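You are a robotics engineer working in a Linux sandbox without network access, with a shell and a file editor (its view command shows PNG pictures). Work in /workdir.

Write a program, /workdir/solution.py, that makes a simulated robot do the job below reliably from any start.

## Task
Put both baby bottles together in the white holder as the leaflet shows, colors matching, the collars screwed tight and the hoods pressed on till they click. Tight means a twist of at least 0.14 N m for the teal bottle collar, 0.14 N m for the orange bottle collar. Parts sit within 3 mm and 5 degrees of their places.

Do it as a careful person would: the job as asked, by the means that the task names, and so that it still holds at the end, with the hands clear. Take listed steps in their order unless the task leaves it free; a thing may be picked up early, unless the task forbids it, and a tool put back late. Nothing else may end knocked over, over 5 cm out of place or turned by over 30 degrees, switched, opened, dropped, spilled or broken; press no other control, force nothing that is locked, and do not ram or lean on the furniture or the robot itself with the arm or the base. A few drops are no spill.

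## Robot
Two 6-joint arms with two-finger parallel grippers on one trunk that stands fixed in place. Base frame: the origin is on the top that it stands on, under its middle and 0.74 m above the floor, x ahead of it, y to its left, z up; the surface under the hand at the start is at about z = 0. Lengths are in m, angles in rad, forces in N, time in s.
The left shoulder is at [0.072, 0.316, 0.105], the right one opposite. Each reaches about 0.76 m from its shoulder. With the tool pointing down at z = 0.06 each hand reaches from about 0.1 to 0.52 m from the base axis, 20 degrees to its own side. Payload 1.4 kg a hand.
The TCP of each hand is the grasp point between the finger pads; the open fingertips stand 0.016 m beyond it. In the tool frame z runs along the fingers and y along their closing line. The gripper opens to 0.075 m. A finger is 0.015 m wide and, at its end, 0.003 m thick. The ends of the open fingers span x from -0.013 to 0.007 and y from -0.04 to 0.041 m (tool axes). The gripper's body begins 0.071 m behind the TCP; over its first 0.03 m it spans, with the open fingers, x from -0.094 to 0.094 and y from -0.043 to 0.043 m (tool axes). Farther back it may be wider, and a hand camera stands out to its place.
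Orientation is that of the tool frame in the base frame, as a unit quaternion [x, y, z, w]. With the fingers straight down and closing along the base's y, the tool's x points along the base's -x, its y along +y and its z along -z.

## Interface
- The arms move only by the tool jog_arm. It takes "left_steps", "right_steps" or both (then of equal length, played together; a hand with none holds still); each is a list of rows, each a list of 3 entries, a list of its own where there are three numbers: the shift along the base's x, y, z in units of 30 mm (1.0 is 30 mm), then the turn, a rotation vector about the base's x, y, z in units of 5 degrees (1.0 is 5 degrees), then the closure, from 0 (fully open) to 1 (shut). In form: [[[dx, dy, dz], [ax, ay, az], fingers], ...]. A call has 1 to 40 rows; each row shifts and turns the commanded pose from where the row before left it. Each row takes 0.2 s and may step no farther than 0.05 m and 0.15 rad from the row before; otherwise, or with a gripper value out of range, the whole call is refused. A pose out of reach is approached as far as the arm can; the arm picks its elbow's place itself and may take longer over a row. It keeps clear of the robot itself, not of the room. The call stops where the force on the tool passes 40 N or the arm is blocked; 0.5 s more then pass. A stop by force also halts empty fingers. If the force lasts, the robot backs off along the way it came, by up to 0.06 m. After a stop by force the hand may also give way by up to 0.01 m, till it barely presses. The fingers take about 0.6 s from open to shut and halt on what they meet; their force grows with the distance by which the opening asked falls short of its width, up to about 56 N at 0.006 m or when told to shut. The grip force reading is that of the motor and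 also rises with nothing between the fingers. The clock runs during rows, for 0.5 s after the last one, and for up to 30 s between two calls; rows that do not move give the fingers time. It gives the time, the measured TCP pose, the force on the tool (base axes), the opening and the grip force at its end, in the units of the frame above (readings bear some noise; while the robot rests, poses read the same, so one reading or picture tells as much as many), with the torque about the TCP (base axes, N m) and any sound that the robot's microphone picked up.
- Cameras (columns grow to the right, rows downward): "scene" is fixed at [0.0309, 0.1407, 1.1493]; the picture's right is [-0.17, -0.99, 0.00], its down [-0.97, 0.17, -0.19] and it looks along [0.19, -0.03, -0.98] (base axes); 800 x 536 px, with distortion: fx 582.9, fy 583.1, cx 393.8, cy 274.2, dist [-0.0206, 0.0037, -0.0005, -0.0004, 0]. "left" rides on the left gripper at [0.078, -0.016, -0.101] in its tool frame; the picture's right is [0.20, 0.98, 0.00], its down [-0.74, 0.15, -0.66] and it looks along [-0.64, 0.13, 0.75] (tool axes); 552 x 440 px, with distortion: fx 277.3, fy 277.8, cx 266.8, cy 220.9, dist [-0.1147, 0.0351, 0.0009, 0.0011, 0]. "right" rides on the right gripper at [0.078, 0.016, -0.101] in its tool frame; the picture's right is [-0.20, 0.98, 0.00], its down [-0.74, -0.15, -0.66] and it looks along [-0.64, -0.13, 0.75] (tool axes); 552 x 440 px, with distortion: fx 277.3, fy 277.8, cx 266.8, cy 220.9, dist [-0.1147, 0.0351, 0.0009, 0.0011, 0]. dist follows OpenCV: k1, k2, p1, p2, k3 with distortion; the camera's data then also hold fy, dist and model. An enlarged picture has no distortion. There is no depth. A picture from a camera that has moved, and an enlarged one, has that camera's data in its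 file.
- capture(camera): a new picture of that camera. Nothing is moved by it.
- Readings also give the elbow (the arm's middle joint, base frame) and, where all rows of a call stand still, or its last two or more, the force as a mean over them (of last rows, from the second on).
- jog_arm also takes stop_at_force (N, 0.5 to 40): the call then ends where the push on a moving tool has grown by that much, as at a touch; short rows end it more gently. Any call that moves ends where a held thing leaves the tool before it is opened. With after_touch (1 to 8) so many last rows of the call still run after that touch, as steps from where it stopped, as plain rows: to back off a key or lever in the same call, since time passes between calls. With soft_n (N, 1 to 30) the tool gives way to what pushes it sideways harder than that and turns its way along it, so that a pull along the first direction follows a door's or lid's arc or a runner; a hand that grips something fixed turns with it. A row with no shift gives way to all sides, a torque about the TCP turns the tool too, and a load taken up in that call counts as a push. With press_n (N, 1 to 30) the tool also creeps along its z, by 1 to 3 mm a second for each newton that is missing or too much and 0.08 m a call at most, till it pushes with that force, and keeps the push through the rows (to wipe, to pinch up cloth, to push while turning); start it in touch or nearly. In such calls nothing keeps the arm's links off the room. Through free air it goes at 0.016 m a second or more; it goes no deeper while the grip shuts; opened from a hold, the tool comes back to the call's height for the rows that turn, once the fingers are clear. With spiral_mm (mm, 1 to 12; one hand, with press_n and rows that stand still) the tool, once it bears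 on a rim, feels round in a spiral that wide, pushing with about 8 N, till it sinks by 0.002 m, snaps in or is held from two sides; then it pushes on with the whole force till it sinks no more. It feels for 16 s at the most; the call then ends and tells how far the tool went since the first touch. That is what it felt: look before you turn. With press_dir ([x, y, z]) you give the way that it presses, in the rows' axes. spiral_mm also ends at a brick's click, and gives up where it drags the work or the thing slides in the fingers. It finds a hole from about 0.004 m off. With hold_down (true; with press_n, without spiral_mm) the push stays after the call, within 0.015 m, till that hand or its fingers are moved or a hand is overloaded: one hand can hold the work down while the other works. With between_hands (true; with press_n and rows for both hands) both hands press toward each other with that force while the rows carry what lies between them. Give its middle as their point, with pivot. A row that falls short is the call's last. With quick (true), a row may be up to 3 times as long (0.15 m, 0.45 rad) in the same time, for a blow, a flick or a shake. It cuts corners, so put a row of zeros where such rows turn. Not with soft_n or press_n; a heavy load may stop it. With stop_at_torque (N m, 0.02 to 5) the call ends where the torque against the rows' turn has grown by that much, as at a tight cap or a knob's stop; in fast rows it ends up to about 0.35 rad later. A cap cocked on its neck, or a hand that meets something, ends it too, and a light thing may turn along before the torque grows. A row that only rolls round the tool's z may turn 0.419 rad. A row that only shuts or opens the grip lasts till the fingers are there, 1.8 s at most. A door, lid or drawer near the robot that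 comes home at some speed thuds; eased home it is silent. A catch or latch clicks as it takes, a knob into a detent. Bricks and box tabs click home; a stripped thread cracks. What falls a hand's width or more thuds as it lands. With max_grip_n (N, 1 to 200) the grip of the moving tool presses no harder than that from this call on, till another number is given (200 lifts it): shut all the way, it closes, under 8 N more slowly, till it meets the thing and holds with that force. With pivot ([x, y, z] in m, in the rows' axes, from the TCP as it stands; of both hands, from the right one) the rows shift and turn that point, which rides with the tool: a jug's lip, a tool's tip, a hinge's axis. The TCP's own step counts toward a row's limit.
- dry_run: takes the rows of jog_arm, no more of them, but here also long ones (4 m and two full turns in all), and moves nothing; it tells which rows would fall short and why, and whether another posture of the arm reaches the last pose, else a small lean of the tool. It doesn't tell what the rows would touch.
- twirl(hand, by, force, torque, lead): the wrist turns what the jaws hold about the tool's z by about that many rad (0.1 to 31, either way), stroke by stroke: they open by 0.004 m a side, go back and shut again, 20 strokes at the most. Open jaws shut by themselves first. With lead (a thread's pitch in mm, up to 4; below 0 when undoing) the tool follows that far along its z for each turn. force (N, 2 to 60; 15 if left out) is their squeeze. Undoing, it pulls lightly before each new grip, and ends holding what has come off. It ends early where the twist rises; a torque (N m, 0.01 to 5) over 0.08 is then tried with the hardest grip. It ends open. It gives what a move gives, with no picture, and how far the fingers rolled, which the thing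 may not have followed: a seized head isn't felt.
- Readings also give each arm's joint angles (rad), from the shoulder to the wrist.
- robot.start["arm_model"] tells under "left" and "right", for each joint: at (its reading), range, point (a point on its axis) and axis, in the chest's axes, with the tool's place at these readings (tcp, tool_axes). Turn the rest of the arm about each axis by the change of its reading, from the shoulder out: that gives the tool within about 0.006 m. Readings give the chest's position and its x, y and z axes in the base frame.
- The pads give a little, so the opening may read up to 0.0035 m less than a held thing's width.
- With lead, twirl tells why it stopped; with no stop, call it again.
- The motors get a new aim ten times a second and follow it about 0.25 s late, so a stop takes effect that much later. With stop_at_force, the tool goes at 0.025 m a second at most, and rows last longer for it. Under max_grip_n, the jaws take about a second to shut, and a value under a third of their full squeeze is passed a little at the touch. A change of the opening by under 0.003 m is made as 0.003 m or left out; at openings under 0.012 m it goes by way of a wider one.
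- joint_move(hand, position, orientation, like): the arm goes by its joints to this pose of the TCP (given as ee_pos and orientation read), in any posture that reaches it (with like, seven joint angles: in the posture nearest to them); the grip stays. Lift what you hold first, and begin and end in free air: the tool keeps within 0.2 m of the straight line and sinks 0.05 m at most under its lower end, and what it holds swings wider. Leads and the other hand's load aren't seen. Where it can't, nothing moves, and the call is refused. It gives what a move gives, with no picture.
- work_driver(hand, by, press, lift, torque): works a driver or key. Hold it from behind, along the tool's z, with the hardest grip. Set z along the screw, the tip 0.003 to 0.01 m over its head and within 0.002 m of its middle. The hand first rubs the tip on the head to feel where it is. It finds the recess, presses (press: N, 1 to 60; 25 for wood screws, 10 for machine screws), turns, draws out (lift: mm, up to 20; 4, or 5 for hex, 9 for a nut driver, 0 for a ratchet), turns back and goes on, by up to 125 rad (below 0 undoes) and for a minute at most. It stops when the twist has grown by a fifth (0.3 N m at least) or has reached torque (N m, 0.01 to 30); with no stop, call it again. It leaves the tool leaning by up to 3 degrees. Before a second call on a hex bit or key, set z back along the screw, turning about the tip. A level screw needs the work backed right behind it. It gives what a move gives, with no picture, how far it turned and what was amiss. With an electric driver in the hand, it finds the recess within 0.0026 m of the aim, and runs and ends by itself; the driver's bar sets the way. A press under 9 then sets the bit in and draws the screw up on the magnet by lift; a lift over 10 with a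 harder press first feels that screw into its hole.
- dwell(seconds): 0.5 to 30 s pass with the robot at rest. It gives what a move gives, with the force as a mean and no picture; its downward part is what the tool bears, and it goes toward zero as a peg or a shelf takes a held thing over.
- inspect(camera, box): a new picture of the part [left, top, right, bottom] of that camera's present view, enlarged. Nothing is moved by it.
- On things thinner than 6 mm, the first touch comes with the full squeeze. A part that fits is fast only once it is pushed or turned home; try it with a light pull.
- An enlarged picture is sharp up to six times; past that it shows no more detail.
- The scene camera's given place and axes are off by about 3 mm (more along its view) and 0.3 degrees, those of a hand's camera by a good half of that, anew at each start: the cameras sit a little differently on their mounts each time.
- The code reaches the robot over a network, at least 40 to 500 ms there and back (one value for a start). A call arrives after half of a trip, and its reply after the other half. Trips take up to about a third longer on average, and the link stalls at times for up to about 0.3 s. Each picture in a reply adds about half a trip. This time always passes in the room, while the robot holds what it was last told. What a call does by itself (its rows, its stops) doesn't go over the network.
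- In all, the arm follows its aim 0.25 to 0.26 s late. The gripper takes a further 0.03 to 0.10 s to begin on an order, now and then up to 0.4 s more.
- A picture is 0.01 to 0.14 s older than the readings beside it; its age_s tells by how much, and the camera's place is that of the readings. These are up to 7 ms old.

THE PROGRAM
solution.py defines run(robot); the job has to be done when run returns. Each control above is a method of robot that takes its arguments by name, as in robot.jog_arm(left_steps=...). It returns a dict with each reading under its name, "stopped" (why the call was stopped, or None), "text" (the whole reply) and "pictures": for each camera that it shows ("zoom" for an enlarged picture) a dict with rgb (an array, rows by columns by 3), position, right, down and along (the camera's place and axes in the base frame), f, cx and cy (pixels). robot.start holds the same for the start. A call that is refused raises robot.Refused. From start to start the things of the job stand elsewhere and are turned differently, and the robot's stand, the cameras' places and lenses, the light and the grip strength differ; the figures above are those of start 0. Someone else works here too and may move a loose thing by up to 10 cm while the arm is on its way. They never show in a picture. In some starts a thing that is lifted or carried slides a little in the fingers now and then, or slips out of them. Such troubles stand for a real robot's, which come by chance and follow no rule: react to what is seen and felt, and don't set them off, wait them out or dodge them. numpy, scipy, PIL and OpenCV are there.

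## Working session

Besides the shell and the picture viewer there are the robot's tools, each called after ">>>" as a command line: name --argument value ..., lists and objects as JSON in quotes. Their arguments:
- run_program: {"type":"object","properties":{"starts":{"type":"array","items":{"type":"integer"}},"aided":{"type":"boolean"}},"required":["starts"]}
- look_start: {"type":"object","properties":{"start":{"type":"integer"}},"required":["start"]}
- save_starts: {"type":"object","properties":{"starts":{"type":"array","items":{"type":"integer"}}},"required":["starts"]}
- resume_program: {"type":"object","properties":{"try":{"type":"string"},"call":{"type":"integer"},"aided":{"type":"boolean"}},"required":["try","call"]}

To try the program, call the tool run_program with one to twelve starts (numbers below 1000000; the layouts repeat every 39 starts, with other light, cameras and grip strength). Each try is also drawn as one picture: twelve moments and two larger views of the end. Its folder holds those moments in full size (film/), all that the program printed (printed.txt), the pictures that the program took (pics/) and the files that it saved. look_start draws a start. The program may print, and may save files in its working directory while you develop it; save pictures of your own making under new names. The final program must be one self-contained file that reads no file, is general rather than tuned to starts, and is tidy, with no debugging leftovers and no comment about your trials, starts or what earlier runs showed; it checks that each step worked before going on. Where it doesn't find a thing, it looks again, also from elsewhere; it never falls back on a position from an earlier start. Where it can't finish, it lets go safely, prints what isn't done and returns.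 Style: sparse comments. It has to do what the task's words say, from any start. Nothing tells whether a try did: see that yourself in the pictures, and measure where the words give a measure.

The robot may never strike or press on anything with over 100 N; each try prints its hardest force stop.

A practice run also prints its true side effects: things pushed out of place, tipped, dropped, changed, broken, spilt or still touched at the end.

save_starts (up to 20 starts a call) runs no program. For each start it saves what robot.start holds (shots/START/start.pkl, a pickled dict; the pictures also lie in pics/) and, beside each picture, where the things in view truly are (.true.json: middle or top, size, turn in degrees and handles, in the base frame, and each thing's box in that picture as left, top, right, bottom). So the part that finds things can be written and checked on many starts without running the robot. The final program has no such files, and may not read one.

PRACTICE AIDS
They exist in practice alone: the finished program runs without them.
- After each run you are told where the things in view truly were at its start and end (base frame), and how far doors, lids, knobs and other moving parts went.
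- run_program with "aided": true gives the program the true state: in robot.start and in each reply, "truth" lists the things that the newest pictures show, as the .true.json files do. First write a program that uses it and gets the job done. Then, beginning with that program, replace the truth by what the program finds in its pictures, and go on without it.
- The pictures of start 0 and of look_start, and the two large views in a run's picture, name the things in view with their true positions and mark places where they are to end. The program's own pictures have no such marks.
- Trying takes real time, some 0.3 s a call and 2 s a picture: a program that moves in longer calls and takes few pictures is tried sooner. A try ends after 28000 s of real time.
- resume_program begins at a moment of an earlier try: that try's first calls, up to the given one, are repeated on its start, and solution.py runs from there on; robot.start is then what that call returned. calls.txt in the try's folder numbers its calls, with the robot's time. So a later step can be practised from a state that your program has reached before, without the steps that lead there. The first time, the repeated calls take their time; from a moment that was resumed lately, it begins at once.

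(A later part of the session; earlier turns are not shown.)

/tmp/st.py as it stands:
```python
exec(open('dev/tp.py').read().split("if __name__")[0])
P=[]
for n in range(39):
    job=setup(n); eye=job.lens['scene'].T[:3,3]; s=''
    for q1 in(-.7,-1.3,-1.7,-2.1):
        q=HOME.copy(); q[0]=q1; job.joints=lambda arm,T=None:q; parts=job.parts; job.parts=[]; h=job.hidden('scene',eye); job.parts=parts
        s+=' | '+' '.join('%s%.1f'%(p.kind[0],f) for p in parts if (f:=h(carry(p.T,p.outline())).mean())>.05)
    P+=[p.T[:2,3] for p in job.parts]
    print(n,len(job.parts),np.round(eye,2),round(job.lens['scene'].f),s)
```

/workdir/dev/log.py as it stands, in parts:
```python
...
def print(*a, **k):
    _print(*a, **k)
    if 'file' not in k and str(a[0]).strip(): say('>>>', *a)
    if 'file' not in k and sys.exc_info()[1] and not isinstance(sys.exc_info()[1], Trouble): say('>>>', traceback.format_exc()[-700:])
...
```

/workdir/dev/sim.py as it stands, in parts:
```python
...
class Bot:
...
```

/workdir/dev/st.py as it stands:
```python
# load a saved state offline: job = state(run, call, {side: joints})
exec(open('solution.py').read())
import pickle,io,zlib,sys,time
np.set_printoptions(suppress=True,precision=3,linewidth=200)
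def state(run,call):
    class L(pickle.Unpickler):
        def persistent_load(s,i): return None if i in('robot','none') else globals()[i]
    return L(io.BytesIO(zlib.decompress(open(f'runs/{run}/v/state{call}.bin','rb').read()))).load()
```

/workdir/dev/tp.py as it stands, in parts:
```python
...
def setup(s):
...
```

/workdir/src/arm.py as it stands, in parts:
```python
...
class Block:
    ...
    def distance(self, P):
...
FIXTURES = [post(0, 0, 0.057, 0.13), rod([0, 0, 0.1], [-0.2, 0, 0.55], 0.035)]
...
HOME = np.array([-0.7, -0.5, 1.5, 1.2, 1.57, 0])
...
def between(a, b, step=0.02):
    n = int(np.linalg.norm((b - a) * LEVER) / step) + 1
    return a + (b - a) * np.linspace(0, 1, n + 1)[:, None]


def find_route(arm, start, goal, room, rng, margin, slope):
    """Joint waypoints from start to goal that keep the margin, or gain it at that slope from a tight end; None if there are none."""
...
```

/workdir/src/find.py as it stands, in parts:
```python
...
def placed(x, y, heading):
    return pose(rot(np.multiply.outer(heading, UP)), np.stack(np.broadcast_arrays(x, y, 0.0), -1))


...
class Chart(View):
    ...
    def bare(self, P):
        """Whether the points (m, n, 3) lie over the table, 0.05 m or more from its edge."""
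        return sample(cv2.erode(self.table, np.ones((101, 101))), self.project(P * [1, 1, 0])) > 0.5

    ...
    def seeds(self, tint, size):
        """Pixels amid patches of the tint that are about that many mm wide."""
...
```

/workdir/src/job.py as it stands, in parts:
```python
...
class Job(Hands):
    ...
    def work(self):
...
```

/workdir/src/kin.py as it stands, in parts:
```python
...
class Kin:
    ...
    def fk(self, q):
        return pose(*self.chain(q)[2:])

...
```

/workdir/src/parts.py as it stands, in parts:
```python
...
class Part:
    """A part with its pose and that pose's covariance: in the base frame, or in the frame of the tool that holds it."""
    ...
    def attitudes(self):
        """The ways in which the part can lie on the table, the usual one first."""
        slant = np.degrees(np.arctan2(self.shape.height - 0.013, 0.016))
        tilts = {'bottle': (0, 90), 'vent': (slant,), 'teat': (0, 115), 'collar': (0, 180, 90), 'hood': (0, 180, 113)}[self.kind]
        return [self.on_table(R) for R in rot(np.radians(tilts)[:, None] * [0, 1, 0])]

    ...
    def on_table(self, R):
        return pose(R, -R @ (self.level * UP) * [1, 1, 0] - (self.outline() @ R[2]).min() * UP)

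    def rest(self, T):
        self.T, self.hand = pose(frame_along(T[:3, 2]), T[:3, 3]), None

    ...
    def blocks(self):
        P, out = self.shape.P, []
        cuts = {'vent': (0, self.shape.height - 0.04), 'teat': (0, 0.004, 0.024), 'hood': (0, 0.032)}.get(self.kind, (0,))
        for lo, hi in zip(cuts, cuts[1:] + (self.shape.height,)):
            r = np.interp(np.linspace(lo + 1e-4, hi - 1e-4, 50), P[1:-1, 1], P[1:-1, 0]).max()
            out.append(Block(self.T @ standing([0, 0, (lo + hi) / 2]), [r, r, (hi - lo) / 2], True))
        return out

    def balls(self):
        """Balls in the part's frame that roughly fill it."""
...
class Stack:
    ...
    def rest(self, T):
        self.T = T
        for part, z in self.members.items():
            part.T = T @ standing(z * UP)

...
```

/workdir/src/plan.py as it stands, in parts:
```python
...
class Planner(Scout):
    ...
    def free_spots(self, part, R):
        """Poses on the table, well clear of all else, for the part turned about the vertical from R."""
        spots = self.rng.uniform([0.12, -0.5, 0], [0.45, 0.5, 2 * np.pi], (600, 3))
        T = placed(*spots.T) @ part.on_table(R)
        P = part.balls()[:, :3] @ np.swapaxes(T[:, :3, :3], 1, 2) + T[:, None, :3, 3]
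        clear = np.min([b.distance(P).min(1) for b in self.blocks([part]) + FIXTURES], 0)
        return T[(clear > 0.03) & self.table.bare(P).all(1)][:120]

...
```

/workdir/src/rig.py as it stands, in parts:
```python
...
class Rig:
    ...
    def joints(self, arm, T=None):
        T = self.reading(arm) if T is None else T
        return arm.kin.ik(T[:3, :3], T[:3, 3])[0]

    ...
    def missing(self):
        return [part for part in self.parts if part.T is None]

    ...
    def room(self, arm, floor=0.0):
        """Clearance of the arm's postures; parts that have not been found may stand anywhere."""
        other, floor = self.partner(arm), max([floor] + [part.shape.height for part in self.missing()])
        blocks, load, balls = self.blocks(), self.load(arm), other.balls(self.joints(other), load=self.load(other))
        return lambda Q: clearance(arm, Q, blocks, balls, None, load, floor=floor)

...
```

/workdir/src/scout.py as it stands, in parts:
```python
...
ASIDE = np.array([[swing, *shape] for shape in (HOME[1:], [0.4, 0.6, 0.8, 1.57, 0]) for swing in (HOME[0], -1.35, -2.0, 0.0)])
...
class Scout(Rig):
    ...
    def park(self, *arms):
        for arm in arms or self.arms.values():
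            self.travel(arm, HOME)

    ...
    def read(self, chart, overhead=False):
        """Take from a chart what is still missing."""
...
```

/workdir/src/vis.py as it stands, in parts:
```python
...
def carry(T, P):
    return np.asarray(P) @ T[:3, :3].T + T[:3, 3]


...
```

```bash
cd /workdir && cat src/scout.py
```

```text
# High postures out of the scene camera's way, drawn in or stretched out.
ASIDE = np.array([[swing, *shape] for shape in (HOME[1:], [0.4, 0.6, 0.8, 1.57, 0]) for swing in (HOME[0], -1.35, -2.0, 0.0)])


def overlap(a, b):
    a, b = a.astype(np.float32), b.astype(np.float32)
    return cv2.intersectConvexConvex(a, b)[0] > 0.4 * min(cv2.contourArea(a), cv2.contourArea(b))


class Sighting:
    """A pose that a chart suggests for a part; odd attitudes, long moves, far places and those found empty count against it."""

    def __init__(self, chart, holder, part, share, length, seen, T, usual):
        clear, middle = part.kind == 'bottle', carry(T, part.level * UP)
        refuted = sum(np.linalg.norm(middle - p) < 0.015 and T[:3, 2] @ z > 0.9 for p, z in part.refuted)
        odd = (not usual) + (part.last is not None and np.linalg.norm((middle - part.last)[:2]) > 0.16)
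        self.part, self.name, self.T, self.middle, self.hull = part, part.name, T, middle, chart.hull(carry(T, part.outline()))
        remote = 1 + (np.linalg.norm(middle - holder[:3, 3]) / 0.55) ** 4
        self.whole = part.kind != 'vent' or chart.tube_ends(T)
        self.worth = length * max(share - (0.33 if clear else 0.5), 0) ** 2 * 0.4 ** odd * 0.3 ** (refuted + (self.whole is False)) / remote
        self.sure = share > (0.53 if clear else 0.74) + 0.08 * odd + 0.3 * max(0.85 - seen, 0) and not refuted


class Scout(Rig):
    """Finds the holder, the parts and what stands in the way."""
    # Tint, width of its patch, reach and step of the search in mm, and headings tried.
    FURNITURE = {'holder': (Holder(), WHITE, 110, 72, 4, range(0, 360, 8)), 'stand': (STAND, GREEN, 100, 90, 4, range(0, 180, 4))}

    def __init__(self, robot):
        super().__init__(robot)
        self.shares, self.leaflets, self.pegs, self.clutter, self.guesses, self.missed = {}, [], [], [], [], []
        self.risen, self.calibrated, self.astray, self.table, self.stand = False, False, False, None, None

    def park(self, *arms):
        for arm in arms or self.arms.values():
            self.travel(arm, HOME)

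    def clear_view(self, points):
        """Move the arms to where they hide the fewest of the points from the scene camera."""
        eye = self.lens['scene'].T[:3, 3]
        for arm in self.arms.values():
            hides = [shaded(eye, np.c_[arm.balls(q)] + [0, 0, 0, 0.015], points).sum() for q in ASIDE]
            self.travel(arm, ASIDE[np.argmin(hides + 1000 * (self.room(arm)(ASIDE) < 0.025))], within=0.04)

    def rise(self):
        """Lift both hands from the shoulder, clear of whatever stands on the table."""
        self.risen = True
        for arm in self.arms.values():
            q = self.joints(arm)
            high = q - [0, 0.45, 0, 0, 0, 0]
            if stopped := self.follow(arm, np.vstack([between(q, high, 0.01), between(high, HOME, 0.01)])):
                raise Trouble(f'stopped on the way ({stopped})')

    def chart(self, camera, boxes, chart=None):
        for box in boxes:
            view = self.picture(camera, box)
            chart = chart or Chart(camera, view.T[:3, 3])
            chart.add(view, self.body(camera, pad=0.015))
        return chart

    def read_leaflets(self, camera):
        """Note the leaflets that the camera shows, each unless it has been seen much better."""
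        view = self.picture(camera)
        paper = cv2.GaussianBlur((papery(view) - 0.3) * view.past(self.body(camera)), (0, 0), 3)
        starts = placed(*np.mgrid[0.2:0.8:0.02, -1.1:1.1:0.025, -0.4:0.5:0.2].reshape(3, -1))
        score, away = LEAFLET.fill(view, paper, starts), lambda i: np.linalg.norm(starts[:, :2, 3] - starts[i, :2, 3], axis=1)
        for _ in range(3):
            near, found = away(np.argmax(score)) < 0.3, []
            for _ in range(5):
                i = np.argmax(score - 9 * ~near)
                score[away(i) < 0.03] = -9
                fit = self.fit(view, LEAFLET, inv(view.T) @ starts[i], loose(starts[i], 25, 2, 9, 0.3, False))
                found.append((fit.quality + LEAFLET.fill(view, paper, (view.T @ fit.T)[None])[0], view.T @ fit.T))
            score[near] = -9
            worth, T = max(found, key=lambda f: f[0])
            if worth > max([1.25 if abs(T[1, 3]) < 0.5 else 1.05] + [w - 0.1 for w, known in self.leaflets if gap(known, T)[0] < 0.4]):
                self.leaflets = [(w, known) for w, known in self.leaflets if gap(known, T)[0] >= 0.4] + [(worth, flat(T))]
        self.furnish()

    def leaflet_ahead(self):
        return any(abs(T[1, 3]) < 0.5 for _, T in self.leaflets)

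    def seek_leaflet(self):
        """Look for it with the hands' cameras, keeping above its height."""
        for arm in self.arms.values():
            if not self.leaflet_ahead():
                for q in self.viewpoints(arm, np.array([[0.48, -0.1 * arm.kin.s, 0.08]]), 0.38, 0.7, floor=0.27)[0][:1]:
                    self.travel(arm, q, floor=0.27)
                    self.read_leaflets(arm.side)
                    self.travel(arm, HOME, floor=0.27)

    def read_furniture(self, chart):
        for _, T in self.leaflets:
            chart.cover(chart.hull(carry(T, np.vstack([LEAFLET.corners, [[0.193, y, 0] for y in (-0.21, 0.21)]]))), 3)
        for name, (shape, tint, size, reach, step, turns) in self.FURNITURE.items():
            if self.shares.get(name, 0) < 0.78:
                for share, _, seen, T in chart.match(shape, tint, np.eye(4), size, reach, step, np.radians(turns), self.rng, 4)[:1]:
                    if name == 'holder':
                        share = float(share > 0.35 and self.try_holder(chart.camera, flat(T), share * seen > 0.85))
                    if share > self.shares.get(name, 0.55):
                        self.shares[name] = share
                        if name == 'stand':
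                            self.stand = flat(T)
                            self.pegs = [carry(self.stand, [[0.045 * end, 0, 0], [0.1 * end, 0, 0]]) for end in (-1, 1)]
        around = np.mgrid[-8:9:4, -8:9:4, 25:46:20].reshape(3, -1).T / 1000
        self.pegs = [pair for pair in self.pegs if not any(chart.plain(p + around) for p in pair)]
        if self.holder_found:
            chart.cover(chart.hull(np.vstack([self.holder_corners(), self.holder_corners() * [1, 1, 0]])), 2)

    def move_holder(self, T):
        change = T @ inv(self.cal.holder())
        self.cal.loosen(12, T)
        for stack in self.stacks:
            if stack.members:
                stack.rest(change @ stack.T)

    def try_holder(self, camera, T, plain):
        """Take the holder to be at T if there is room for it and it is plain to see, or an enlarged picture bears it out."""
        before = self.cal.holder()
        if min(b.distance(carry(T, Holder().edges(UP)[:, :3])).min() for b in FIXTURES) < -0.015:
            return False
        self.move_holder(T)
        if good := bool(plain or self.look_at_holder(camera, 0.04, True)):
            self.holder_found = True
        else:
            self.move_holder(before)
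        return good

    def vacant(self, part, T):
        """Whether the part could be at T without reaching into the robot, the holder or another part."""
        blocks = FIXTURES + [b for p in self.parts if p.T is not None and p.hand is None for b in p.blocks()]
        return all(b.distance(carry(T, part.balls()[:, :3])).min() > -0.002 for b in blocks + [self.holder_block()])

    def sightings(self, chart):
        """The sightings of the missing parts that explain most without one covering another, and the rest."""
        wanted, seen = [part.name for part in self.missing()], []
        for part in {part.name: part for part in self.missing()}.values():
            size, reach = {'vent': (25, 54), 'bottle': (56, 45)}.get(part.kind, (2000 * part.shape.radius, 18))
            for k, rest in enumerate(part.attitudes()):
                for found in chart.match(part.shape, part.tint, rest, size, reach, 3, np.radians(range(0, 360, 15)), self.rng):
                    seen += [Sighting(chart, self.cal.holder(), part, *found, k == 0)] * self.vacant(part, found[-1])
        seen, best = [s for s in seen if s.worth > 0], []
        for s in [s for s in seen if any(o.name != s.name and o.worth > 1.1 * s.worth and overlap(o.hull, s.hull) for o in seen)]:
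            s.worth, s.sure = s.worth / 2, False
        for s in [s for s in seen if s.part.kind == 'teat']:
            s.sure &= not any(o.part.kind == 'bottle' and o.worth > 0.5 and overlap(o.hull, s.hull) for o in seen)
        for _ in range(60):
            chosen = []
            for s in sorted(seen, key=lambda s: -s.worth * self.rng.uniform(0.3, 1)):
                if sum(c.name == s.name for c in chosen) < wanted.count(s.name) and not any(overlap(s.hull, c.hull) for c in chosen):
                    chosen.append(s)
            best = max(best, chosen, key=lambda some: sum(s.worth for s in some))
        rest = [s for s in seen if not any(overlap(s.hull, c.hull) for c in best)]
        for s in best:
            s.sure &= not any(rival.name == s.name and rival.sure and rival.worth > 0.6 * s.worth for rival in rest)
        return best, rest

    def distinct(self, sighting):
        """The vents differ only in length: one whose end is hidden is told by the other being known."""
        return sighting.whole or sighting.whole is None and sum(part.kind == 'vent' for part in self.missing()) == 1

    def adopt(self, sighting):
        for part in [part for part in self.missing() if part.name == sighting.name][:1]:
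            if self.vacant(part, sighting.T):
                part.rest(sighting.T)
                part.cov = loose(part.T, 4, 1, 4, 0.5)
                return part

    def verify(self, arm, guess):
        """Adopt a doubtful sighting if an enlarged picture bears it out."""
        if part := self.distinct(guess) and self.adopt(guess):
            if not self.see(self.close_up(arm.side, [part], 0.025), part, loose(part.T, 7, 4, 8, 7), 0.66):
                part.T = None

    def read(self, chart, overhead=False):
        """Take from a chart what is still missing."""
        chart.colour()
        self.read_furniture(chart)
        large = chart.clutter(90)
        solids = [carry(self.where(p), p.outline()) for p in self.parts if p.T is not None] + [b.corners() for b in FIXTURES[2:]]
        for outline in large + tuple(map(chart.hull, solids)):
            chart.cover(outline, 3)
        if self.calibrated:
            chosen, rest = self.sightings(chart)
            for sighting in sorted(chosen, key=lambda s: not s.whole):
                chart.cover(sighting.hull, 10)
                self.adopt(sighting) if sighting.sure and self.distinct(sighting) else rest.append(sighting)
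            self.guesses += rest
        if overhead:
            self.clutter = []
            if self.stand is not None:
                chart.cover(chart.hull(carry(self.stand, np.vstack([STAND.corners, STAND.corners + 0.04 * UP]))), 8)
            for outline in large + chart.clutter(14):
                (x, y), size, angle = cv2.minAreaRect(1000 * chart.at_height(outline[:, 0], 0)[:, :2].astype(np.float32))
                half = np.r_[np.array(size) / 2000, min(min(size) / 700, 0.2)]
                self.clutter.append(Block(placed(x / 1000, y / 1000, np.radians(angle)), half))
        chart.shed()
        self.furnish()

    def furnish(self):
        """List the obstacles, less those guessed at where a part or the robot turned out to be."""
        solid = [carry(p.T, p.balls()[:, :3]) for p in self.parts if p.T is not None and p.hand is None]
        solid = np.vstack(solid + [b.T[:3, 3] + [0, y, 0] for b in FIXTURES for y in (-0.08, 0, 0.08)])
        guessed = self.clutter + [post(*p[:2], 0.012, 0.047) for pair in self.pegs for p in pair]
        self.others = [b for b in guessed if b.distance(solid).min() > 0] + self.stand_blocks()
        for _, T in self.leaflets:
            self.others += [Block(T @ pose(rot([0, 0.52, 0]), [0.075, 0, 0.136]), [0.007, 0.217, 0.155]),
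                            Block(T @ standing([0.14, 0, 0.06]), [0.055, 0.21, 0.06])]

    def stand_blocks(self):
        return [] if self.stand is None else [Block(lifted(self.stand, -0.01), [0.135, 0.034, 0.016])]

    def afloat(self, part):
        """How far the part is seen above what it rests on, which is the arm's error of height at that spot."""
        P = carry(part.T, part.outline())
        grounds = [self.holder_block()] + self.stand_blocks()
        return np.clip(min(P[:, 2].min(), *(b.distance(P).min() for b in grounds)), -0.012, 0.006)

    def overview(self):
        """Chart the table from the scene camera, swinging the arms aside for as long as something is missing."""
        lens, chart = self.lens['scene'], None
        tiles = [[int(v) for v in np.array([x, y, x + 0.53, y + 0.53]) * ([lens.w, lens.h] * 2)] for x in (0, 0.47) for y in (0, 0.47)]
        unseen = np.mgrid[0.1:0.66:0.03, -0.66:0.67:0.03, 0:1].reshape(3, -1).T
        for look in range(3):
            self.clear_view(unseen[lens.inside(lens.project(unseen))])
            chart = self.chart('scene', tiles, chart)
            self.read_leaflets('scene')
            unseen = unseen[sample(chart.known.astype(np.float32), chart.project(unseen)[None])[0] < 0.5] if len(unseen) else unseen
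            if look or not self.calibrated:
                self.read(chart, True)
                furnished = self.leaflet_ahead() and min(self.shares.get(name, 0) for name in self.FURNITURE) > 0.7
                if furnished and not (self.calibrated and self.missing()):
                    break
        self.park()
        self.table = chart
        self.seek_leaflet()

    def peer(self, spot):
        """Chart the table round a spot with a hand's camera, aslant from above."""
        points = spot + np.mgrid[-1:2, -1:2, 0:1].reshape(3, -1).T * 0.06
        arm = self.arm_for(spot)
        Q, eyes = self.viewpoints(arm, points, 0.3, 0.55)
        if len(Q):
            self.park(self.partner(arm))
            self.travel(arm, Q[np.argmin(np.abs(unit(eyes - spot)[:, 2] - 0.85) + self.rng.uniform(0, 0.1, len(Q)))])
            known = len(self.guesses)
            self.read(self.chart(arm.side, [self.frame(arm.side, points, 0.13)]))
            for guess in sorted(self.guesses[known:], key=lambda s: -s.worth)[:2]:
                self.verify(arm, guess)

    def comb(self, done):
        """Peer at doubtful sightings first, then where missing parts last were, then where the scene camera saw least."""
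        spots = np.mgrid[0.08:0.6:0.22, -0.77:0.8:0.22, 0:1].reshape(3, -1).T
        around = self.table.project(spots[:, None] + np.mgrid[-5:6, -5:6, 0:1].reshape(3, -1).T * 0.022)
        unseen = 1 - sample(self.table.known.astype(np.float32), around).mean(1)
        spots = [spots[i] for i in np.argsort(np.abs(spots[:, 1]) - unseen) if self.table.on_table(spots[i])]
        visited = []
        while not done():
            wanted = [part.kind for part in self.missing()]
            hints = [s.middle for s in sorted(self.guesses, key=lambda s: -s.worth) if s.part.kind in wanted and self.vacant(s.part, s.T)][:6]
            hints += [part.last for part in self.missing() if part.last is not None]
            fresh = [p * [1, 1, 0] for p in hints + spots if all(np.linalg.norm((p - q)[:2]) > 0.04 for q in visited)]
            if not fresh:
                return
            visited.append(fresh[0])
            self.peer(fresh[0])

    def holder_from_above(self):
        self.clear_view(carry(self.cal.holder(), Holder().edges(UP)[::8, :3]))
        return self.look_at_holder('scene', 0.03)

    def check_holder(self):
        """Look for the holder anew unless it is seen in its place or, with bottles in it, was not missed there."""
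        self.cal.loosen(2)
        doubtful, self.astray = self.astray or not any(stack.members for stack in self.stacks), False
        if self.holder_found and (self.holder_from_above() or not doubtful):
            return
        self.shares.pop('holder', None)
        self.overview()
        self.comb(lambda: 'holder' in self.shares)
        if 'holder' not in self.shares:
            raise Trouble('the holder is not to be seen')
        self.holder_from_above()

    def survey(self):
        """Find the holder, calibrate the arms on it, and find all parts whose place is not known."""
        self.guesses = []
        if not self.risen:
            self.rise()
        self.check_holder()
        if not self.calibrated:
            for arm in self.arms.values():
                self.park(self.partner(arm))
                if not self.calibrate(arm):
                    self.park(arm)
                    self.cal, self.holder_found = Calibration(self.arms, self.cal.mounts), False
                    raise Trouble(f'the {arm.side} camera does not find the holder')
            self.holder_from_above()
            self.calibrated, self.shares = True, {'holder': 1.0}
        self.check_table()
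        if any(len(part.refuted) > 1 for part in self.missing()):
            self.forget()
        if self.missing():
            self.overview()
            self.comb(lambda: not self.missing())
            for sighting in sorted(self.guesses, key=lambda s: -s.worth):
                self.adopt(sighting)
            self.furnish()

    def forget(self):
        """Give up the places of all loose parts, since one may have been taken for another."""
        for part in self.loose_parts():
            part.lose(part.T)

    def check_table(self):
        """Forget the loose parts that the scene camera shows to be gone, each once at most; true if there are none."""
        parts = [part for part in self.loose_parts() if part not in self.missed]
        view = self.close_up('scene', parts, 0.03) if parts else None
        fits = [self.fit(view, p.shape, inv(view.T) @ p.T, loose(p.T, 4, 2, 3, 0.5), p) for p in parts]
        gone = [p for p, fit in zip(parts, fits) if fit.quality < 0.3 and fit.seen > 0.8]
        for part in gone:
            part.lose(part.T)
        self.missed += gone
        return not gone
```

```bash
cd /workdir && cat src/plan.py dev/sim.py dev/tp.py
```

```text
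HEADINGS = np.radians(np.arange(0, 360, 10))
SPINS = placed(0, 0, HEADINGS)


class Seat:
    """Where a part is to go, how high above that it is lined up, and what it goes onto."""

    def __init__(self, T, rise, under=()):
        self.T, self.rise, self.under = T, rise, list(under)


class Plan:
    """A hold on a part, an arm, the tool's lean from the part's axis and, if the part has to be set down on the way, where."""

    def __init__(self, score, hold=None, arm=None, lean=0.0, relay=None):
        self.score, self.hold, self.arm, self.lean, self.relay = score, hold, arm, lean, relay


class Planner(Scout):
    """Chooses grips. Scores below zero mean no way, those of one and more a comfortable way."""

    def ease(self, arm, T, rise, blocks, opening, daring=0.0):
        """Scores of tool poses T (..., 4, 4) that are reached from straight above."""
        Q, free = arm.solve(np.stack([lifted(T.reshape(-1, 4, 4), z) for z in np.linspace(0, rise, 4)], 1))
        free = np.where(np.abs(np.diff(Q, axis=1)).max((1, 2)) < 1.0, free.min(1), -1)
        score = np.full(len(free), -1.0)
        if (ok := (free > 0.04) & (T[..., 2, 2].ravel() < 0.1)).any():
            clear = clearance(arm, Q[ok].reshape(-1, 6), blocks + [self.partner(arm).parked], None, opening, None, 3).reshape(-1, 4).min(1)
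            clear = np.maximum(clear, 0.3 * (clear + daring))
            score[ok] = np.where(clear > 0.001, np.minimum(clear / 0.012, 1) * np.minimum(free[ok] / 0.25, 1) ** 0.5
                                 + 0.1 * np.minimum(free[ok], 0.6) + 2 * np.minimum(clear, 0.03), -1)
        return score.reshape(T.shape[:-2]) * arm.trust(T)

    def ways_to_take(self, arm, part, lean, T=None):
        """Scores and tool poses for gripping the part where it is or, more coarsely, at poses T of one attitude."""
        coarse = T is not None
        T = T if coarse else part.T
        first = T.reshape(-1, 4, 4)[0]
        rolls = np.array([0]) if coarse else np.arange(-5, 6) * 0.15
        upright = abs(first[2, 2]) > 0.8
        tools = T[..., None, :, :] @ part.grasp(HEADINGS[::4 if coarse else 1] if upright else np.pi * (lean < 0) + rolls, lean)
        if part.hold.aside and not part.hold.skew and not -0.2 < lean < 0.6:
            return -np.ones(tools.shape[:-2]), tools
        true = tools if coarse else lifted(tools, -self.afloat(part))
        score = self.ease(arm, true, part.headroom(first), self.blocks([part]), part.span, part.daring)
        return score * (1 if upright else 1 - 0.6 * np.abs(rolls)), tools

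    def ways_to_put(self, arm, part, seat, grip):
        """Scores and part poses for seating the part with the tool at grip in its frame."""
        poses = seat.T @ SPINS
        rise = max(seat.rise, part.headroom(seat.T))
        return self.ease(arm, poses @ grip, rise, self.blocks([part, *seat.under]), part.span), poses

    def sight(self, part, lean):
        """How well the hand's camera sees a part held at that lean meet its place."""
        if part.kind == 'bottle':
            return np.interp(lean, [0.4, 0.55 if part.level > 0.1 else 0.9, 1.0], [1, 0.9, 0.3])
        return 1 - 0.1 * abs(lean - 0.6)

    def grips(self, part, hold, score, leans):
        part.use(hold)
        found = [Plan(score(arm, lean), hold, arm, lean) for arm in self.arms.values() for lean in np.radians(leans)]
        return sorted((g for g in found if g.score > 0), key=lambda g: -g.score)

    def plan(self, part, seat):
        """The best plan; where there is none, the hand may come closer to things than it should."""
        for part.daring in (0.0, 0.007, 0.012):
            if (plan := self.best_plan(part, seat)).arm:
                break
        return plan

    def best_plan(self, part, seat):
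        take = lambda arm, lean: self.ways_to_take(arm, part, lean)[0].max()
        put = lambda arm, lean: self.ways_to_put(arm, part, seat, part.grasp(0.0, lean))[0].max() * self.sight(part, lean)
        leans = np.arange(-60, 91, 10) if part.T[2, 2] > 0.8 else np.arange(-140, 141, 10)
        takes, puts = self.grips(part, part.holds[0], take, leans), self.grips(part, part.holds[0], put, np.arange(0, 91, 10))
        plans = [Plan(0)] + [Plan(min(a.score, b.score) + 0.1 * (a.score + b.score), a.hold, a.arm, a.lean)
                             for a in takes for b in puts if (a.arm, a.lean) == (b.arm, b.lean)]
        for hold in part.holds:
            if max(p.score for p in plans) < hold.merit - 0.05 and puts:
                plans += self.relays(part, self.grips(part, hold, take, leans), puts)
        part.use(part.holds[0])
        return max(plans, key=lambda p: p.score)

    def free_spots(self, part, R):
        """Poses on the table, well clear of all else, for the part turned about the vertical from R."""
        spots = self.rng.uniform([0.12, -0.5, 0], [0.45, 0.5, 2 * np.pi], (600, 3))
        T = placed(*spots.T) @ part.on_table(R)
        P = part.balls()[:, :3] @ np.swapaxes(T[:, :3, :3], 1, 2) + T[:, None, :3, 3]
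        clear = np.min([b.distance(P).min(1) for b in self.blocks([part]) + FIXTURES], 0)
        return T[(clear > 0.03) & self.table.bare(P).all(1)][:120]

    def relays(self, part, takes, puts):
        """Plans that set the part down where a better grip can be had."""
        plans = []

        def there(g):
            part.use(g.hold)
            return np.minimum(g.score, self.ways_to_take(g.arm, part, g.lean, T)[0].max(1))

        for R in [R for R in part.rests() if R[2, 2] > 0.8 or part.T[2, 2] < 0.8]:
            T, upright = self.free_spots(part, R), R[2, 2] > 0.8
            if len(T) == 0 or not takes:
                continue
            second = np.max([there(g) for g in puts if (0.3 < g.lean < 0.75 if upright else g.lean > 0.8)] or [-np.ones(len(T))], 0)
            far = np.linalg.norm(T[:, :3, 3] - self.cal.holder()[:3, 3], axis=1)
            for g in takes[:10]:
                score = np.minimum(there(g), second) * g.hold.merit * (0.9 - 0.1 * far)
                plans.append(Plan(score.max(), g.hold, g.arm, g.lean, T[np.argmax(score)]))
        return plans

    def circling(self, arm, part, T, lean, skip):
        """Joint readings of grips all round the part at T, which of them are free, and the trust in them."""
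        tools = T @ part.grasp(np.radians(np.arange(0, 360, 5)), lean)
        Q, free = arm.solve(tools)
        free = free > 0.06
        if free.any():
            free[free] = clearance(arm, Q[free], self.blocks(skip) + [self.partner(arm).parked], None, 0.075) > 0.005
        return Q, free, arm.trust(tools)

    def sweep(self, stack, collar, T):
        """Arm, lean and falling headings of the best stroke round the collar."""
        options = []
        for arm in self.arms.values():
            for lean in np.radians([0, 5, 10, 15, 20, 30, 40]):
                Q, free, trust = self.circling(arm, collar, T, lean, stack.members)
                linked = np.tile(free & np.roll(free, -1) & (np.abs(np.roll(Q, -1, 0) - Q).max(1) < 0.25), 2)
                length, first = max((np.argmin(linked[i:i + len(Q)]), i) for i in range(len(Q)))
                spare = max(length - 32, 0) // 2
                headings = np.radians(5 * (first + np.arange(length - spare, spare - 1, -1)))
                options.append((min(length, 26) * (1 - abs(lean - 0.2)) * trust[(first + length // 2) % len(Q)] ** 0.5, arm, lean, headings))
        score, *best = max(options, key=lambda o: o[0])
        if score < 0.5:
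            raise Trouble(f'no room to turn the {collar.name}')
        return best

    def stiffest(self, stack, hood):
        """Arm, lean and heading of the grip that loads the soft wrist least when it pushes the hood down."""
        options = []
        for arm in self.arms.values():
            for lean in np.radians(np.arange(0, 45, 5)):
                Q, free, trust = self.circling(arm, hood, hood.T, lean, stack.members)
                strain = np.linalg.norm(arm.levers(Q)[:, 3:], axis=1) + 0.1 * np.maximum(0.2 - arm.freedom(Q), 0)
                strain -= 0.02 * np.log(trust)
                options += [(strain[i], arm, lean, np.radians(5 * i)) for i in np.flatnonzero(free)]
        if not options:
            raise Trouble(f'no room to press the {hood.name}')
        return min(options, key=lambda o: o[0])[1:]
"""Kinematic smoke test with perfect sight: python dev/sim.py layouts..."""
exec(open('dev/tp.py').read().split('\nif __name__')[0])
import traceback
class Bot:
    def __init__(s,job): s.job=job; s.T={k:job.reading(a) for k,a in job.arms.items()}; s.open={k:.075 for k in s.T}; s.t=0; s.calls=0; s.grip=None
    def reply(s,**k):
        s.calls+=1; out=dict(stopped=None,t=s.t,**k)
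        for a,T in s.T.items():
            tq=0.05+0.4*any(st.turned>12.5 and list(st.members)[-1].kind=='collar' and list(st.members)[-1] not in st.fast for st in s.job.stacks)
            out.update({a+'_ee_pos':T[:3,3].copy(),a+'_orientation':Rot.from_matrix(T[:3,:3]).as_quat(),a+'_opening':s.open[a],a+'_force':np.zeros(3),a+'_torque':np.array([0,0,tq])})
        return out
    def dwell(s,seconds): s.t+=seconds; return s.reply()
    def jog_arm(s,**k):
        for a in s.T:
            rows=k.get(a+'_steps',[]); assert len(rows)<=40
            for d,r,c in rows:
                d,r=np.array(d)*.03,np.radians(np.array(r)*5); assert np.linalg.norm(d)<=.05 and np.linalg.norm(r)<=.15 and 0<=c<=1
                s.T[a]=pose(rot(r)@s.T[a][:3,:3],s.T[a][:3,3]+d); s.t+=.2
                if c<1: s.open[a]=.075*(1-c)
                elif not s.job.held(s.job.arms[a]):
                    p=min([p for p in s.job.parts if p.T is not None and p.hand is None],key=lambda p:np.linalg.norm(carry(p.T,p.level*UP)-s.job.tool(s.job.arms[a])[:3,3])-p.width)
                    s.open[a]=p.width-.002
        s.t+=.5
        return s.reply(heard='snap')
class V: name='x'
def picture(self,camera,box=None): self.robot.calls+=1; return V()
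Rig.picture=picture; Rig.see=lambda *a:True; Rig.see_holder=lambda *a:True; Scout.check_table=lambda s:True
Scout.overview=lambda s:None
def pr(*a):
    e=sys.exc_info()[1]; LOG.append(' '.join(map(str,a))+('' if e is None else ' @'+'<'.join(f.name for f in traceback.extract_tb(e.__traceback__)[:0:-1]) if isinstance(e,Trouble) else traceback.format_exc()[-600:]))
if __name__=='__main__':
  for n in map(int,sys.argv[1:]):
    job=setup(n); t0=time.time(); job.robot=Bot(job); job.calibrated=job.risen=True; job.PATIENCE=3; LOG=[]
    for p in job.missing(): p.rest(job.free_spots(p,p.attitudes()[0][:3,:3])[0])
    _p=print; print=pr; job.work(); print=_p
    print(n,job.robot.calls,'calls %.0fs cpu %.0fs'%(job.robot.t,time.time()-t0),' | '.join(LOG),flush=True)
exec(open('dev/lib.py').read())
import json
TN = {'tall bottle': 'tall baby bottle', 'short bottle': 'short baby bottle', 'tall vent': 'long vent tube', 'short vent': 'short vent tube', 'teat': 'wide teat'}
tname=lambda n: TN.get(n) or n.replace(' ',' bottle ')
class Top:
    def bare(s,P): return (P[...,0]>0)&(P[...,0]<.62)&(abs(P[...,1])<.75)
def setup(s):
    f=f'/tmp/lay{s}.pkl'
    if not os.path.exists(f):
        exec(open('dev/td.py').read().split("if __name__")[0].split('\n',1)[1],globals())
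        job,c=chart(s); job.try_holder=lambda *a:False; job.read_furniture(c); th=truth_of(s); v=job.lens['scene']; v.name,v.q='scene',None; job.picture=lambda c:v; job.read_leaflets('scene')
        try:
            for cam in('left','right'): th+=[o for o in json.load(open(f'shots/{s}/pics/000_{cam}.true.json'))['things'] if not any(o['centre']==p['centre'] for p in th)]
        except Exception as e: print(e)
        pickle.dump((th,(job.stand,job.leaflets),job.pegs),open(f,'wb'))
    th,places,pegs=pickle.load(open(f,'rb')); th=list(th)
    job=Job(Fake(s)); job.table=Top(); (job.stand,job.leaflets),job.pegs=places,pegs
    for a in job.arms.values(): job.now[a.side+'_ee_pos']=a.kin.fk(HOME)[:3,3]; job.now[a.side+'_orientation']=Rot.from_matrix(a.kin.fk(HOME)[:3,:3]).as_quat()
    job.holder_found=True; job.move_holder(truthT(next(o for o in th if o['name']=='bottle holder')))
    for p in job.parts:
        o=next((o for o in th if o['name']==tname(p.name)),None)
        if o: th.remove(o); p.rest(truthT(o))
    job.clutter=[Block(pose(rot([0,0,np.radians(o['yaw'])]),o['centre']),np.array(o['size'])/2) for o in th if not any(k in o['name'] for k in('holder','stand','leaflet'))]
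    job.furnish(); return job
def chain(job,p,seat):
    txt=p.kind[0]
    for _ in range(4):
        pl=job.plan(p,seat)
        if not pl.arm: return txt+'NONE'
        txt+='%s%d%s%s'%(pl.arm.side[0].upper(),round(np.degrees(pl.lean)),"'%d"%p.holds.index(pl.hold)*(pl.hold is not p.holds[0]),'' if pl.score>.8 else '(%.2f)'%pl.score)
        if pl.relay is None: return txt
        p.rest(pl.relay); txt+='>'
    return txt+'LOOP'
import os
if __name__=='__main__':
 for s in map(int,sys.argv[1:]):
  job=setup(s); t0=time.time(); out=[]
  for step in range(5):
    for st in job.stacks:
        p=st.parts[step]; seat=job.seat(p,st)
        txt=chain(job,p,seat) if p.T is not None else p.kind[0]+'?'
        p.rest(seat.T); st.members[p]=st.height(p); st.steady()
        try:
            if step==3: a,l,h=job.sweep(st,p,st.above(st.height(p)-.009)); txt+='~%d'%(5*len(h)-5)
            if step==4: job.stiffest(st,p)
        except Trouble: txt+='NOROOM'
        out.append(txt)
  print(s,' '.join(o if any(k in o for k in('(','>','N','?')) else '.'+o[o.find('~'):]*('~' in o) for o in out),'%.0fs'%(time.time()-t0),flush=True)
```

```bash
cd /workdir && ./mk dev/log.py && cat > /tmp/t1.py <<'EOF'
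exec(open('dev/st.py').read())
j=state('048_start170',77)
arm=j.arms['left']
q=j.joints(arm); print(q, j.room(arm)(q[None]))
for m,s in ((.025,.25),(.0175,.075),(.012,.0225)):
    t=time.time(); p=find_route(arm,q,HOME,j.room(arm),j.rng,m,s); print(m,s,None if p is None else len(p),time.time()-t)
    if p is not None:
        Q=np.vstack([between(a,b,.01) for a,b in zip(p,p[1:])]); print(j.room(arm)(Q))
EOF
OMP_NUM_THREADS=1 python /tmp/t1.py; ./mk; cat dev/lib.py; nproc
```

```text
[0.002 0.409 0.579 0.808 1.575 0.001] [0.]
0.025 0.25 None 2.5495214462280273
0.0175 0.075 2 0.0077936649322509766
[0.    0.001 0.002 0.002 0.003 0.003 0.004 0.005 0.005 0.006 0.007 0.007 0.008 0.009 0.009 0.01  0.011 0.012 0.012 0.013 0.014 0.015 0.016 0.016 0.017 0.018 0.019 0.019 0.02  0.021 0.022 0.023 0.023
 0.024 0.025 0.026 0.027 0.027 0.028 0.029 0.03  0.031 0.031 0.032 0.033 0.034 0.034 0.035 0.036 0.037 0.037 0.038 0.039 0.039 0.04  0.041 0.042 0.042 0.043 0.044 0.044 0.045 0.045 0.046 0.047 0.047]
0.012 0.0225 2 0.00787496566772461
[0.    0.001 0.002 0.002 0.003 0.003 0.004 0.005 0.005 0.006 0.007 0.007 0.008 0.009 0.009 0.01  0.011 0.012 0.012 0.013 0.014 0.015 0.016 0.016 0.017 0.018 0.019 0.019 0.02  0.021 0.022 0.023 0.023
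 0.024 0.025 0.026 0.027 0.027 0.028 0.029 0.03  0.031 0.031 0.032 0.033 0.034 0.034 0.035 0.036 0.037 0.037 0.038 0.039 0.039 0.04  0.041 0.042 0.042 0.043 0.044 0.044 0.045 0.045 0.046 0.047 0.047]
for f in ('src/kin.py','src/vis.py','src/arm.py','src/cal.py','src/parts.py','src/find.py','src/rig.py','src/scout.py','src/plan.py','src/job.py','dev/aid.py'): exec(open(f).read())
import sys; sys.path.insert(0,'dev'); from mont import mont
np.set_printoptions(suppress=True,linewidth=200)
rng=np.random.default_rng(0)
none=lambda P:np.zeros(len(P),bool)
class Fake:
    def __init__(s,n): s.start=pickle.load(open(f'shots/{n}/start.pkl','rb'))
def logview(e):
    v=View(dict(rgb=e['rgb'],f=e['f'],cx=e['c'][0],cy=e['c'][1],right=e['T'][:3,0],down=e['T'][:3,1],along=e['T'][:3,2],position=e['T'][:3,3])); v.name=e['name']; v.q=e['q']; return v
def draw(im,v,shape,T,col=(255,0,255),r=1):
    for q in image_edges(v,shape.edges(inv(T)[:3,3]),T)[0]: cv2.circle(im,tuple(np.clip(np.round(q),-99,9999).astype(int)),r,col,-1)
2
```

```bash
cd /workdir && cat src/parts.py && cat > dev/stress.py <<'EOF'
"""python dev/stress.py aside|shift seeds..."""
exec(open('dev/sim.py').read().split('\nif __name__')[0])
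def put(job,arm,q):
    T=arm.kin.fk(q); job.robot.T[arm.side]=T; job.now[arm.side+'_ee_pos']=T[:3,3].copy(); job.now[arm.side+'_orientation']=Rot.from_matrix(T[:3,:3]).as_quat()
mode=sys.argv[1]
for n in map(int,sys.argv[2:]):
    job=setup(n%39); t0=time.time(); job.robot=Bot(job); job.calibrated=job.risen=True; job.PATIENCE=4; LOG=[]
    job.now=dict(job.now)
    for p in job.missing(): p.rest(job.free_spots(p,p.attitudes()[0][:3,:3])[0])
    if mode=='aside':
        for arm in job.arms.values():
            for i,q in enumerate(ASIDE):
                put(job,arm,q); r=job.room(arm)(q[None])[0]
                try: job.park(arm)
                except Trouble as e: LOG.append(f'{arm.side}{i} room {r:.3f} {e}')
                if r<0.002: LOG.append(f'({arm.side}{i} {r:.3f})')
                put(job,arm,HOME)
    else:
        g=np.random.default_rng(n); moved=[]
        for p in g.permutation(job.parts)[:3]:
            for _ in range(200):
                a=g.uniform(0,7); d=g.uniform(.05,.1)*np.array([np.cos(a),np.sin(a),0])
                lie=g.random()<.2 and len(p.attitudes())>1
                R=p.attitudes()[g.integers(1,len(p.attitudes()))][:3,:3] if lie else p.T[:3,:3]
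                T=placed(*(p.T[:2,3]+d[:2]),g.uniform(0,7)*lie)@p.on_table(R)
                P=carry(T,p.balls()[:,:3])
                if job.table.bare(P).all() and min((b.distance(P)-p.balls()[:,3]).min() for b in job.blocks([p])+FIXTURES)>.004:
                    p.rest(T); moved.append('%s%s(%.2f,%.2f)'%(p.name,'*'*lie,*T[:2,3])); break
        Part.refute=lambda s:None
        _p=print; print=pr; job.work(); print=_p
        if 'Both' not in LOG[-1] or len(LOG)>1: LOG.append(str(moved))
    print(n,job.robot.calls,'calls %.0fs cpu %.0fs'%(job.robot.t,time.time()-t0),' | '.join(LOG),flush=True)
EOF
export OMP_NUM_THREADS=1; (python dev/stress.py aside $(seq 0 2 38) > /tmp/a.txt 2>&1 & python dev/stress.py aside $(seq 1 2 38) > /tmp/b.txt 2>&1; wait); sort -n /tmp/a.txt /tmp/b.txt | cut -c1-400
```

```text
def bottle_shape(h, tint):
    profile = [(24.8, 0), (27.8, 3), (27.8, h - 41.3), (28.1, h - 41.2), (28.1, h - 25.4), (27.8, h - 25.3), (21.3, h - 15.5), (21.3, h)]
    return Lathe(profile, [WHITE] * 4 + [tint] + [WHITE] * 4, [(28.1, h - 41.2, tint, 1), (28.1, h - 25.4, tint, -1)])


def vent_shape(h, held=False):
    """In the fingers, the creases of its flange show how the vent leans."""
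    profile = [(3, 0), (5, 2), (5, h - 41), (17.4, h - 20), (17.4, h - 11), (21, h - 11), (21, h - 8), (10, h - 8), (10, h)]
    return Lathe(profile, BLUE, [], [(21, h - 11), (21, h - 8), (10, h)] * held)


def teat_shape():
    return Lathe([(21, 0), (21, 3), (17.2, 3), (15.3, 15), (6.2, 25.4), (6.1, 34.2), (3.8, 38)], CREAM, [], [(21, 3), (17.2, 3)])


def collar_shape(tint):
    profile = [(27.4, 0), (27.4, 11), (24.85, 11), (24.85, 17), (23.4, 20)]
    return Lathe(profile, tint, [(17, 20, tint, 0)], [(22.8, 0), (27.4, 11), (24.85, 11), (23.4, 20), (17, 20)])


def hood_shape(tint):
    return Lathe([(28, 0), (28, 18.3), (17.2, 44), (13.4, 48)], tint)


class Squashed:
    """A shape squeezed along its y."""

    def __init__(self, shape, ratio):
        self.shape, self.scale = shape, np.array([1, ratio, 1])

    def edges(self, eye):
        return self.shape.edges(eye / self.scale) * np.r_[self.scale, self.scale, 1 / self.scale, 1]


# A way to grip a part: at what height (below zero: from the top), how far out on the fingers, the width there,
# how good it is for moving the part aside, the force, how much the part gives, and the closing line's skew and shift from the axis.
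Hold = namedtuple('Hold', 'level tip width merit squeeze give skew aside', defaults=(0.55, 20, 0.0, 0.0, 0.0))
HOLDS = {'bottle': [Hold(-0.033, 0.002, 0.056, 0.75), Hold(0.025, 0.002, 0.056)],
         'vent': [Hold(-0.0095, 0.004, 0.042, 0.75), Hold(-0.05, 0.009, 0.01), Hold(0.022, 0.012, 0.01)]
         + [Hold(-0.02, 0.005, 0.04, 0.45, skew=skew, aside=0.01 * skew) for skew in (0.55, -0.55, 0.8, -0.8)],
         'teat': [Hold(0.015, 0.008, 0.033, 0.75, 6, 0.005), Hold(0.034, 0.01, 0.012, 0.55, 11, 0.002)],
         'collar': [Hold(0.012, 0.008, 0.056, 0.75)] + [Hold(0.016, 0.01, 0.012, aside=aside) for aside in (0.02, -0.02)],
         'hood': [Hold(0.014, 0.008, 0.056, 0.75, 10, 0.002)]}


class Part:
    """A part with its pose and that pose's covariance: in the base frame, or in the frame of the tool that holds it."""

    def __init__(self, name, kind, shape):
        self.name, self.kind, self.shape = name, kind, shape
        self.tint, self.holds = shape.tint[0], HOLDS[kind]
        self.vague = {'teat': (0.002, 2.0), 'hood': (0.003, 2.0), 'collar': (0.0012, 1.0)}.get(kind, (0.002, 1.0))
        self.T = self.cov = self.hand = self.last = None
        self.seated, self.members, self.refuted, self.daring = False, [self], [], 0.0
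        self.use(self.holds[0])

    def use(self, hold):
        self.hold, self.level, self.width, self.span = hold, hold.level % self.shape.height, hold.width, min(hold.width + 0.02, 0.075)

    def looks(self):
        if self.hand and self.kind == 'vent':
            return vent_shape(1000 * self.shape.height, True)
        if self.hand and self.hold.give:
            return Squashed(self.shape, min((self.hand.opening + 0.0008) / self.width, 1))
        return self.shape

    def spread(self, *sigmas):
        """Covariance of shifts, and of turns about the place of the grip."""
        return seen_from(standing(-self.level * UP), spread(*sigmas, 0))

    def grasp(self, heading, tilt):
        """Tool poses in the part's frame."""
        R = rot([self.hold.skew, 0, 0]) @ tool_axes(0.0, tilt)
        return placed(0, 0, heading) @ pose(R, [0, self.hold.aside, self.level] - self.hold.tip * R[:, 2])

    def attitudes(self):
        """The ways in which the part can lie on the table, the usual one first."""
        slant = np.degrees(np.arctan2(self.shape.height - 0.013, 0.016))
        tilts = {'bottle': (0, 90), 'vent': (slant,), 'teat': (0, 115), 'collar': (0, 180, 90), 'hood': (0, 180, 113)}[self.kind]
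        return [self.on_table(R) for R in rot(np.radians(tilts)[:, None] * [0, 1, 0])]

    def rests(self):
        """The attitudes from which the part can be picked up for use."""
        return [T[:3, :3] for T in self.attitudes() if T[2, 2] > -0.9 and (self.kind != 'collar' or T[2, 2] > 0.9)]

    def on_table(self, R):
        return pose(R, -R @ (self.level * UP) * [1, 1, 0] - (self.outline() @ R[2]).min() * UP)

    def rest(self, T):
        self.T, self.hand = pose(frame_along(T[:3, 2]), T[:3, 3]), None

    def lose(self, T):
        self.last, self.T, self.hand = carry(T, self.level * UP), None, None

    def refute(self):
        self.refuted.append((carry(self.T, self.level * UP), self.T[:3, 2]))
        self.lose(self.T)

    def headroom(self, T):
        """How far the fingers must rise from their grip to pass over the part at T."""
        return carry(T, self.outline())[:, 2].max() - carry(T, self.level * UP)[2] + 0.03

    def outline(self):
        return np.vstack([circle_edge(r, z, 0, n=14)[:, :3] for r, z in self.shape.P[1:-1]])

    def blocks(self):
        P, out = self.shape.P, []
        cuts = {'vent': (0, self.shape.height - 0.04), 'teat': (0, 0.004, 0.024), 'hood': (0, 0.032)}.get(self.kind, (0,))
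        for lo, hi in zip(cuts, cuts[1:] + (self.shape.height,)):
            r = np.interp(np.linspace(lo + 1e-4, hi - 1e-4, 50), P[1:-1, 1], P[1:-1, 0]).max()
            out.append(Block(self.T @ standing([0, 0, (lo + hi) / 2]), [r, r, (hi - lo) / 2], True))
        return out

    def balls(self):
        """Balls in the part's frame that roughly fill it."""
        P, out = self.shape.P, []
        for z in np.arange(0.006, self.shape.height, 0.012):
            r = np.interp(np.linspace(z - 0.006, z + 0.006, 9), P[1:-1, 1], P[1:-1, 0]).max()
            turns = np.arange(8) * np.pi / 4 if r > 0.01 else [0]
            out += [[max(r - 0.007, 0) * np.cos(a), max(r - 0.007, 0) * np.sin(a), z, 0.007] for a in turns]
        return np.array(out)


class Stack:
    """A hole of the holder, the parts that belong there, and the heights of those that are in place."""
    FLOOR, PITCH, TRAVEL = 0.006, 0.003, 0.006
    hand = None

    def __init__(self, colour, tint, size, x, height):
        self.colour, self.x, self.level = colour, x, height / 1000
        self.parts = [Part(f'{size} bottle', 'bottle', bottle_shape(height, tint)), Part(f'{size} vent', 'vent', vent_shape(height + 1)),
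                      Part('teat', 'teat', teat_shape()), Part(f'{colour} collar', 'collar', collar_shape(tint)),
                      Part(f'{colour} hood', 'hood', hood_shape(tint))]
        self.members, self.fast, self.T, self.cov = {}, set(), None, None
        self.turned, self.running = 0.0, None

    def height(self, part):
        """Where the part comes to rest before it is screwed or pressed."""
        return {'bottle': 0, 'vent': 0.01, 'teat': self.level + 0.003, 'collar': self.level - 0.005, 'hood': self.level + 0.001}[part.kind]

    def above(self, z):
        return standing(carry(self.T, self.level * UP) + (z - self.level) * UP)

    def rest(self, T):
        self.T = T
        for part, z in self.members.items():
            part.T = T @ standing(z * UP)

    def add(self, part):
        if not self.members:
            self.T = part.T
        part.seated, self.members[part] = True, self.height(part)
        self.steady()

    def top(self):
        return list(self.members)[-1]

    def take_off(self):
        part = self.top()
        part.seated = False
        del self.members[part]
        part.lose(part.T)

    def steady(self):
        """Take the stack to stand upright under its rim, as it does when left alone."""
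        self.rest(standing([*self.above(0)[:2, 3], self.FLOOR]))
        self.cov = loose(self.T, 1.5, 0.5, 0, 0.4)

    def looks(self):
        return self

    def outline(self):
        P = np.vstack([part.outline() + z * UP for part, z in self.members.items()])
        return P[P[:, 2] > self.level - 0.05]

    def edges(self, eye):
        out = []
        for part, z in self.members.items():
            E = part.shape.edges(eye - z * UP) + np.r_[z * UP, np.zeros(7)]
            for other, h in self.members.items():
                if other is not part:
                    E = E[~other.shape.hides(eye - h * UP, E[:, :3] - h * UP, 0.985, 0.0005)]
            out.append(E)
        return np.vstack(out)
0 14 calls 39s cpu 0s 
1 14 calls 39s cpu 0s 
2 14 calls 39s cpu 0s 
3 14 calls 39s cpu 0s 
4 14 calls 39s cpu 0s 
5 14 calls 39s cpu 0s 
6 14 calls 39s cpu 0s 
7 14 calls 39s cpu 0s 
8 14 calls 39s cpu 0s 
9 14 calls 39s cpu 0s 
10 14 calls 39s cpu 0s 
11 14 calls 39s cpu 0s 
12 14 calls 39s cpu 0s 
13 14 calls 39s cpu 0s 
14 14 calls 43s cpu 6s 
15 14 calls 39s cpu 0s 
16 14 calls 39s cpu 0s 
17 14 calls 39s cpu 0s 
18 14 calls 39s cpu 0s 
19 14 calls 39s cpu 0s 
20 14 calls 39s cpu 0s 
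21 14 calls 39s cpu 0s 
22 14 calls 39s cpu 0s 
23 14 calls 39s cpu 0s 
24 14 calls 39s cpu 0s 
25 14 calls 39s cpu 0s 
26 14 calls 40s cpu 0s 
27 14 calls 39s cpu 0s 
28 14 calls 39s cpu 0s 
29 14 calls 39s cpu 0s 
30 14 calls 39s cpu 0s 
31 14 calls 39s cpu 0s 
32 14 calls 39s cpu 0s 
33 14 calls 39s cpu 0s 
34 14 calls 39s cpu 0s 
35 14 calls 39s cpu 0s 
36 14 calls 39s cpu 0s 
37 14 calls 39s cpu 0s 
38 14 calls 39s cpu 0s 
```

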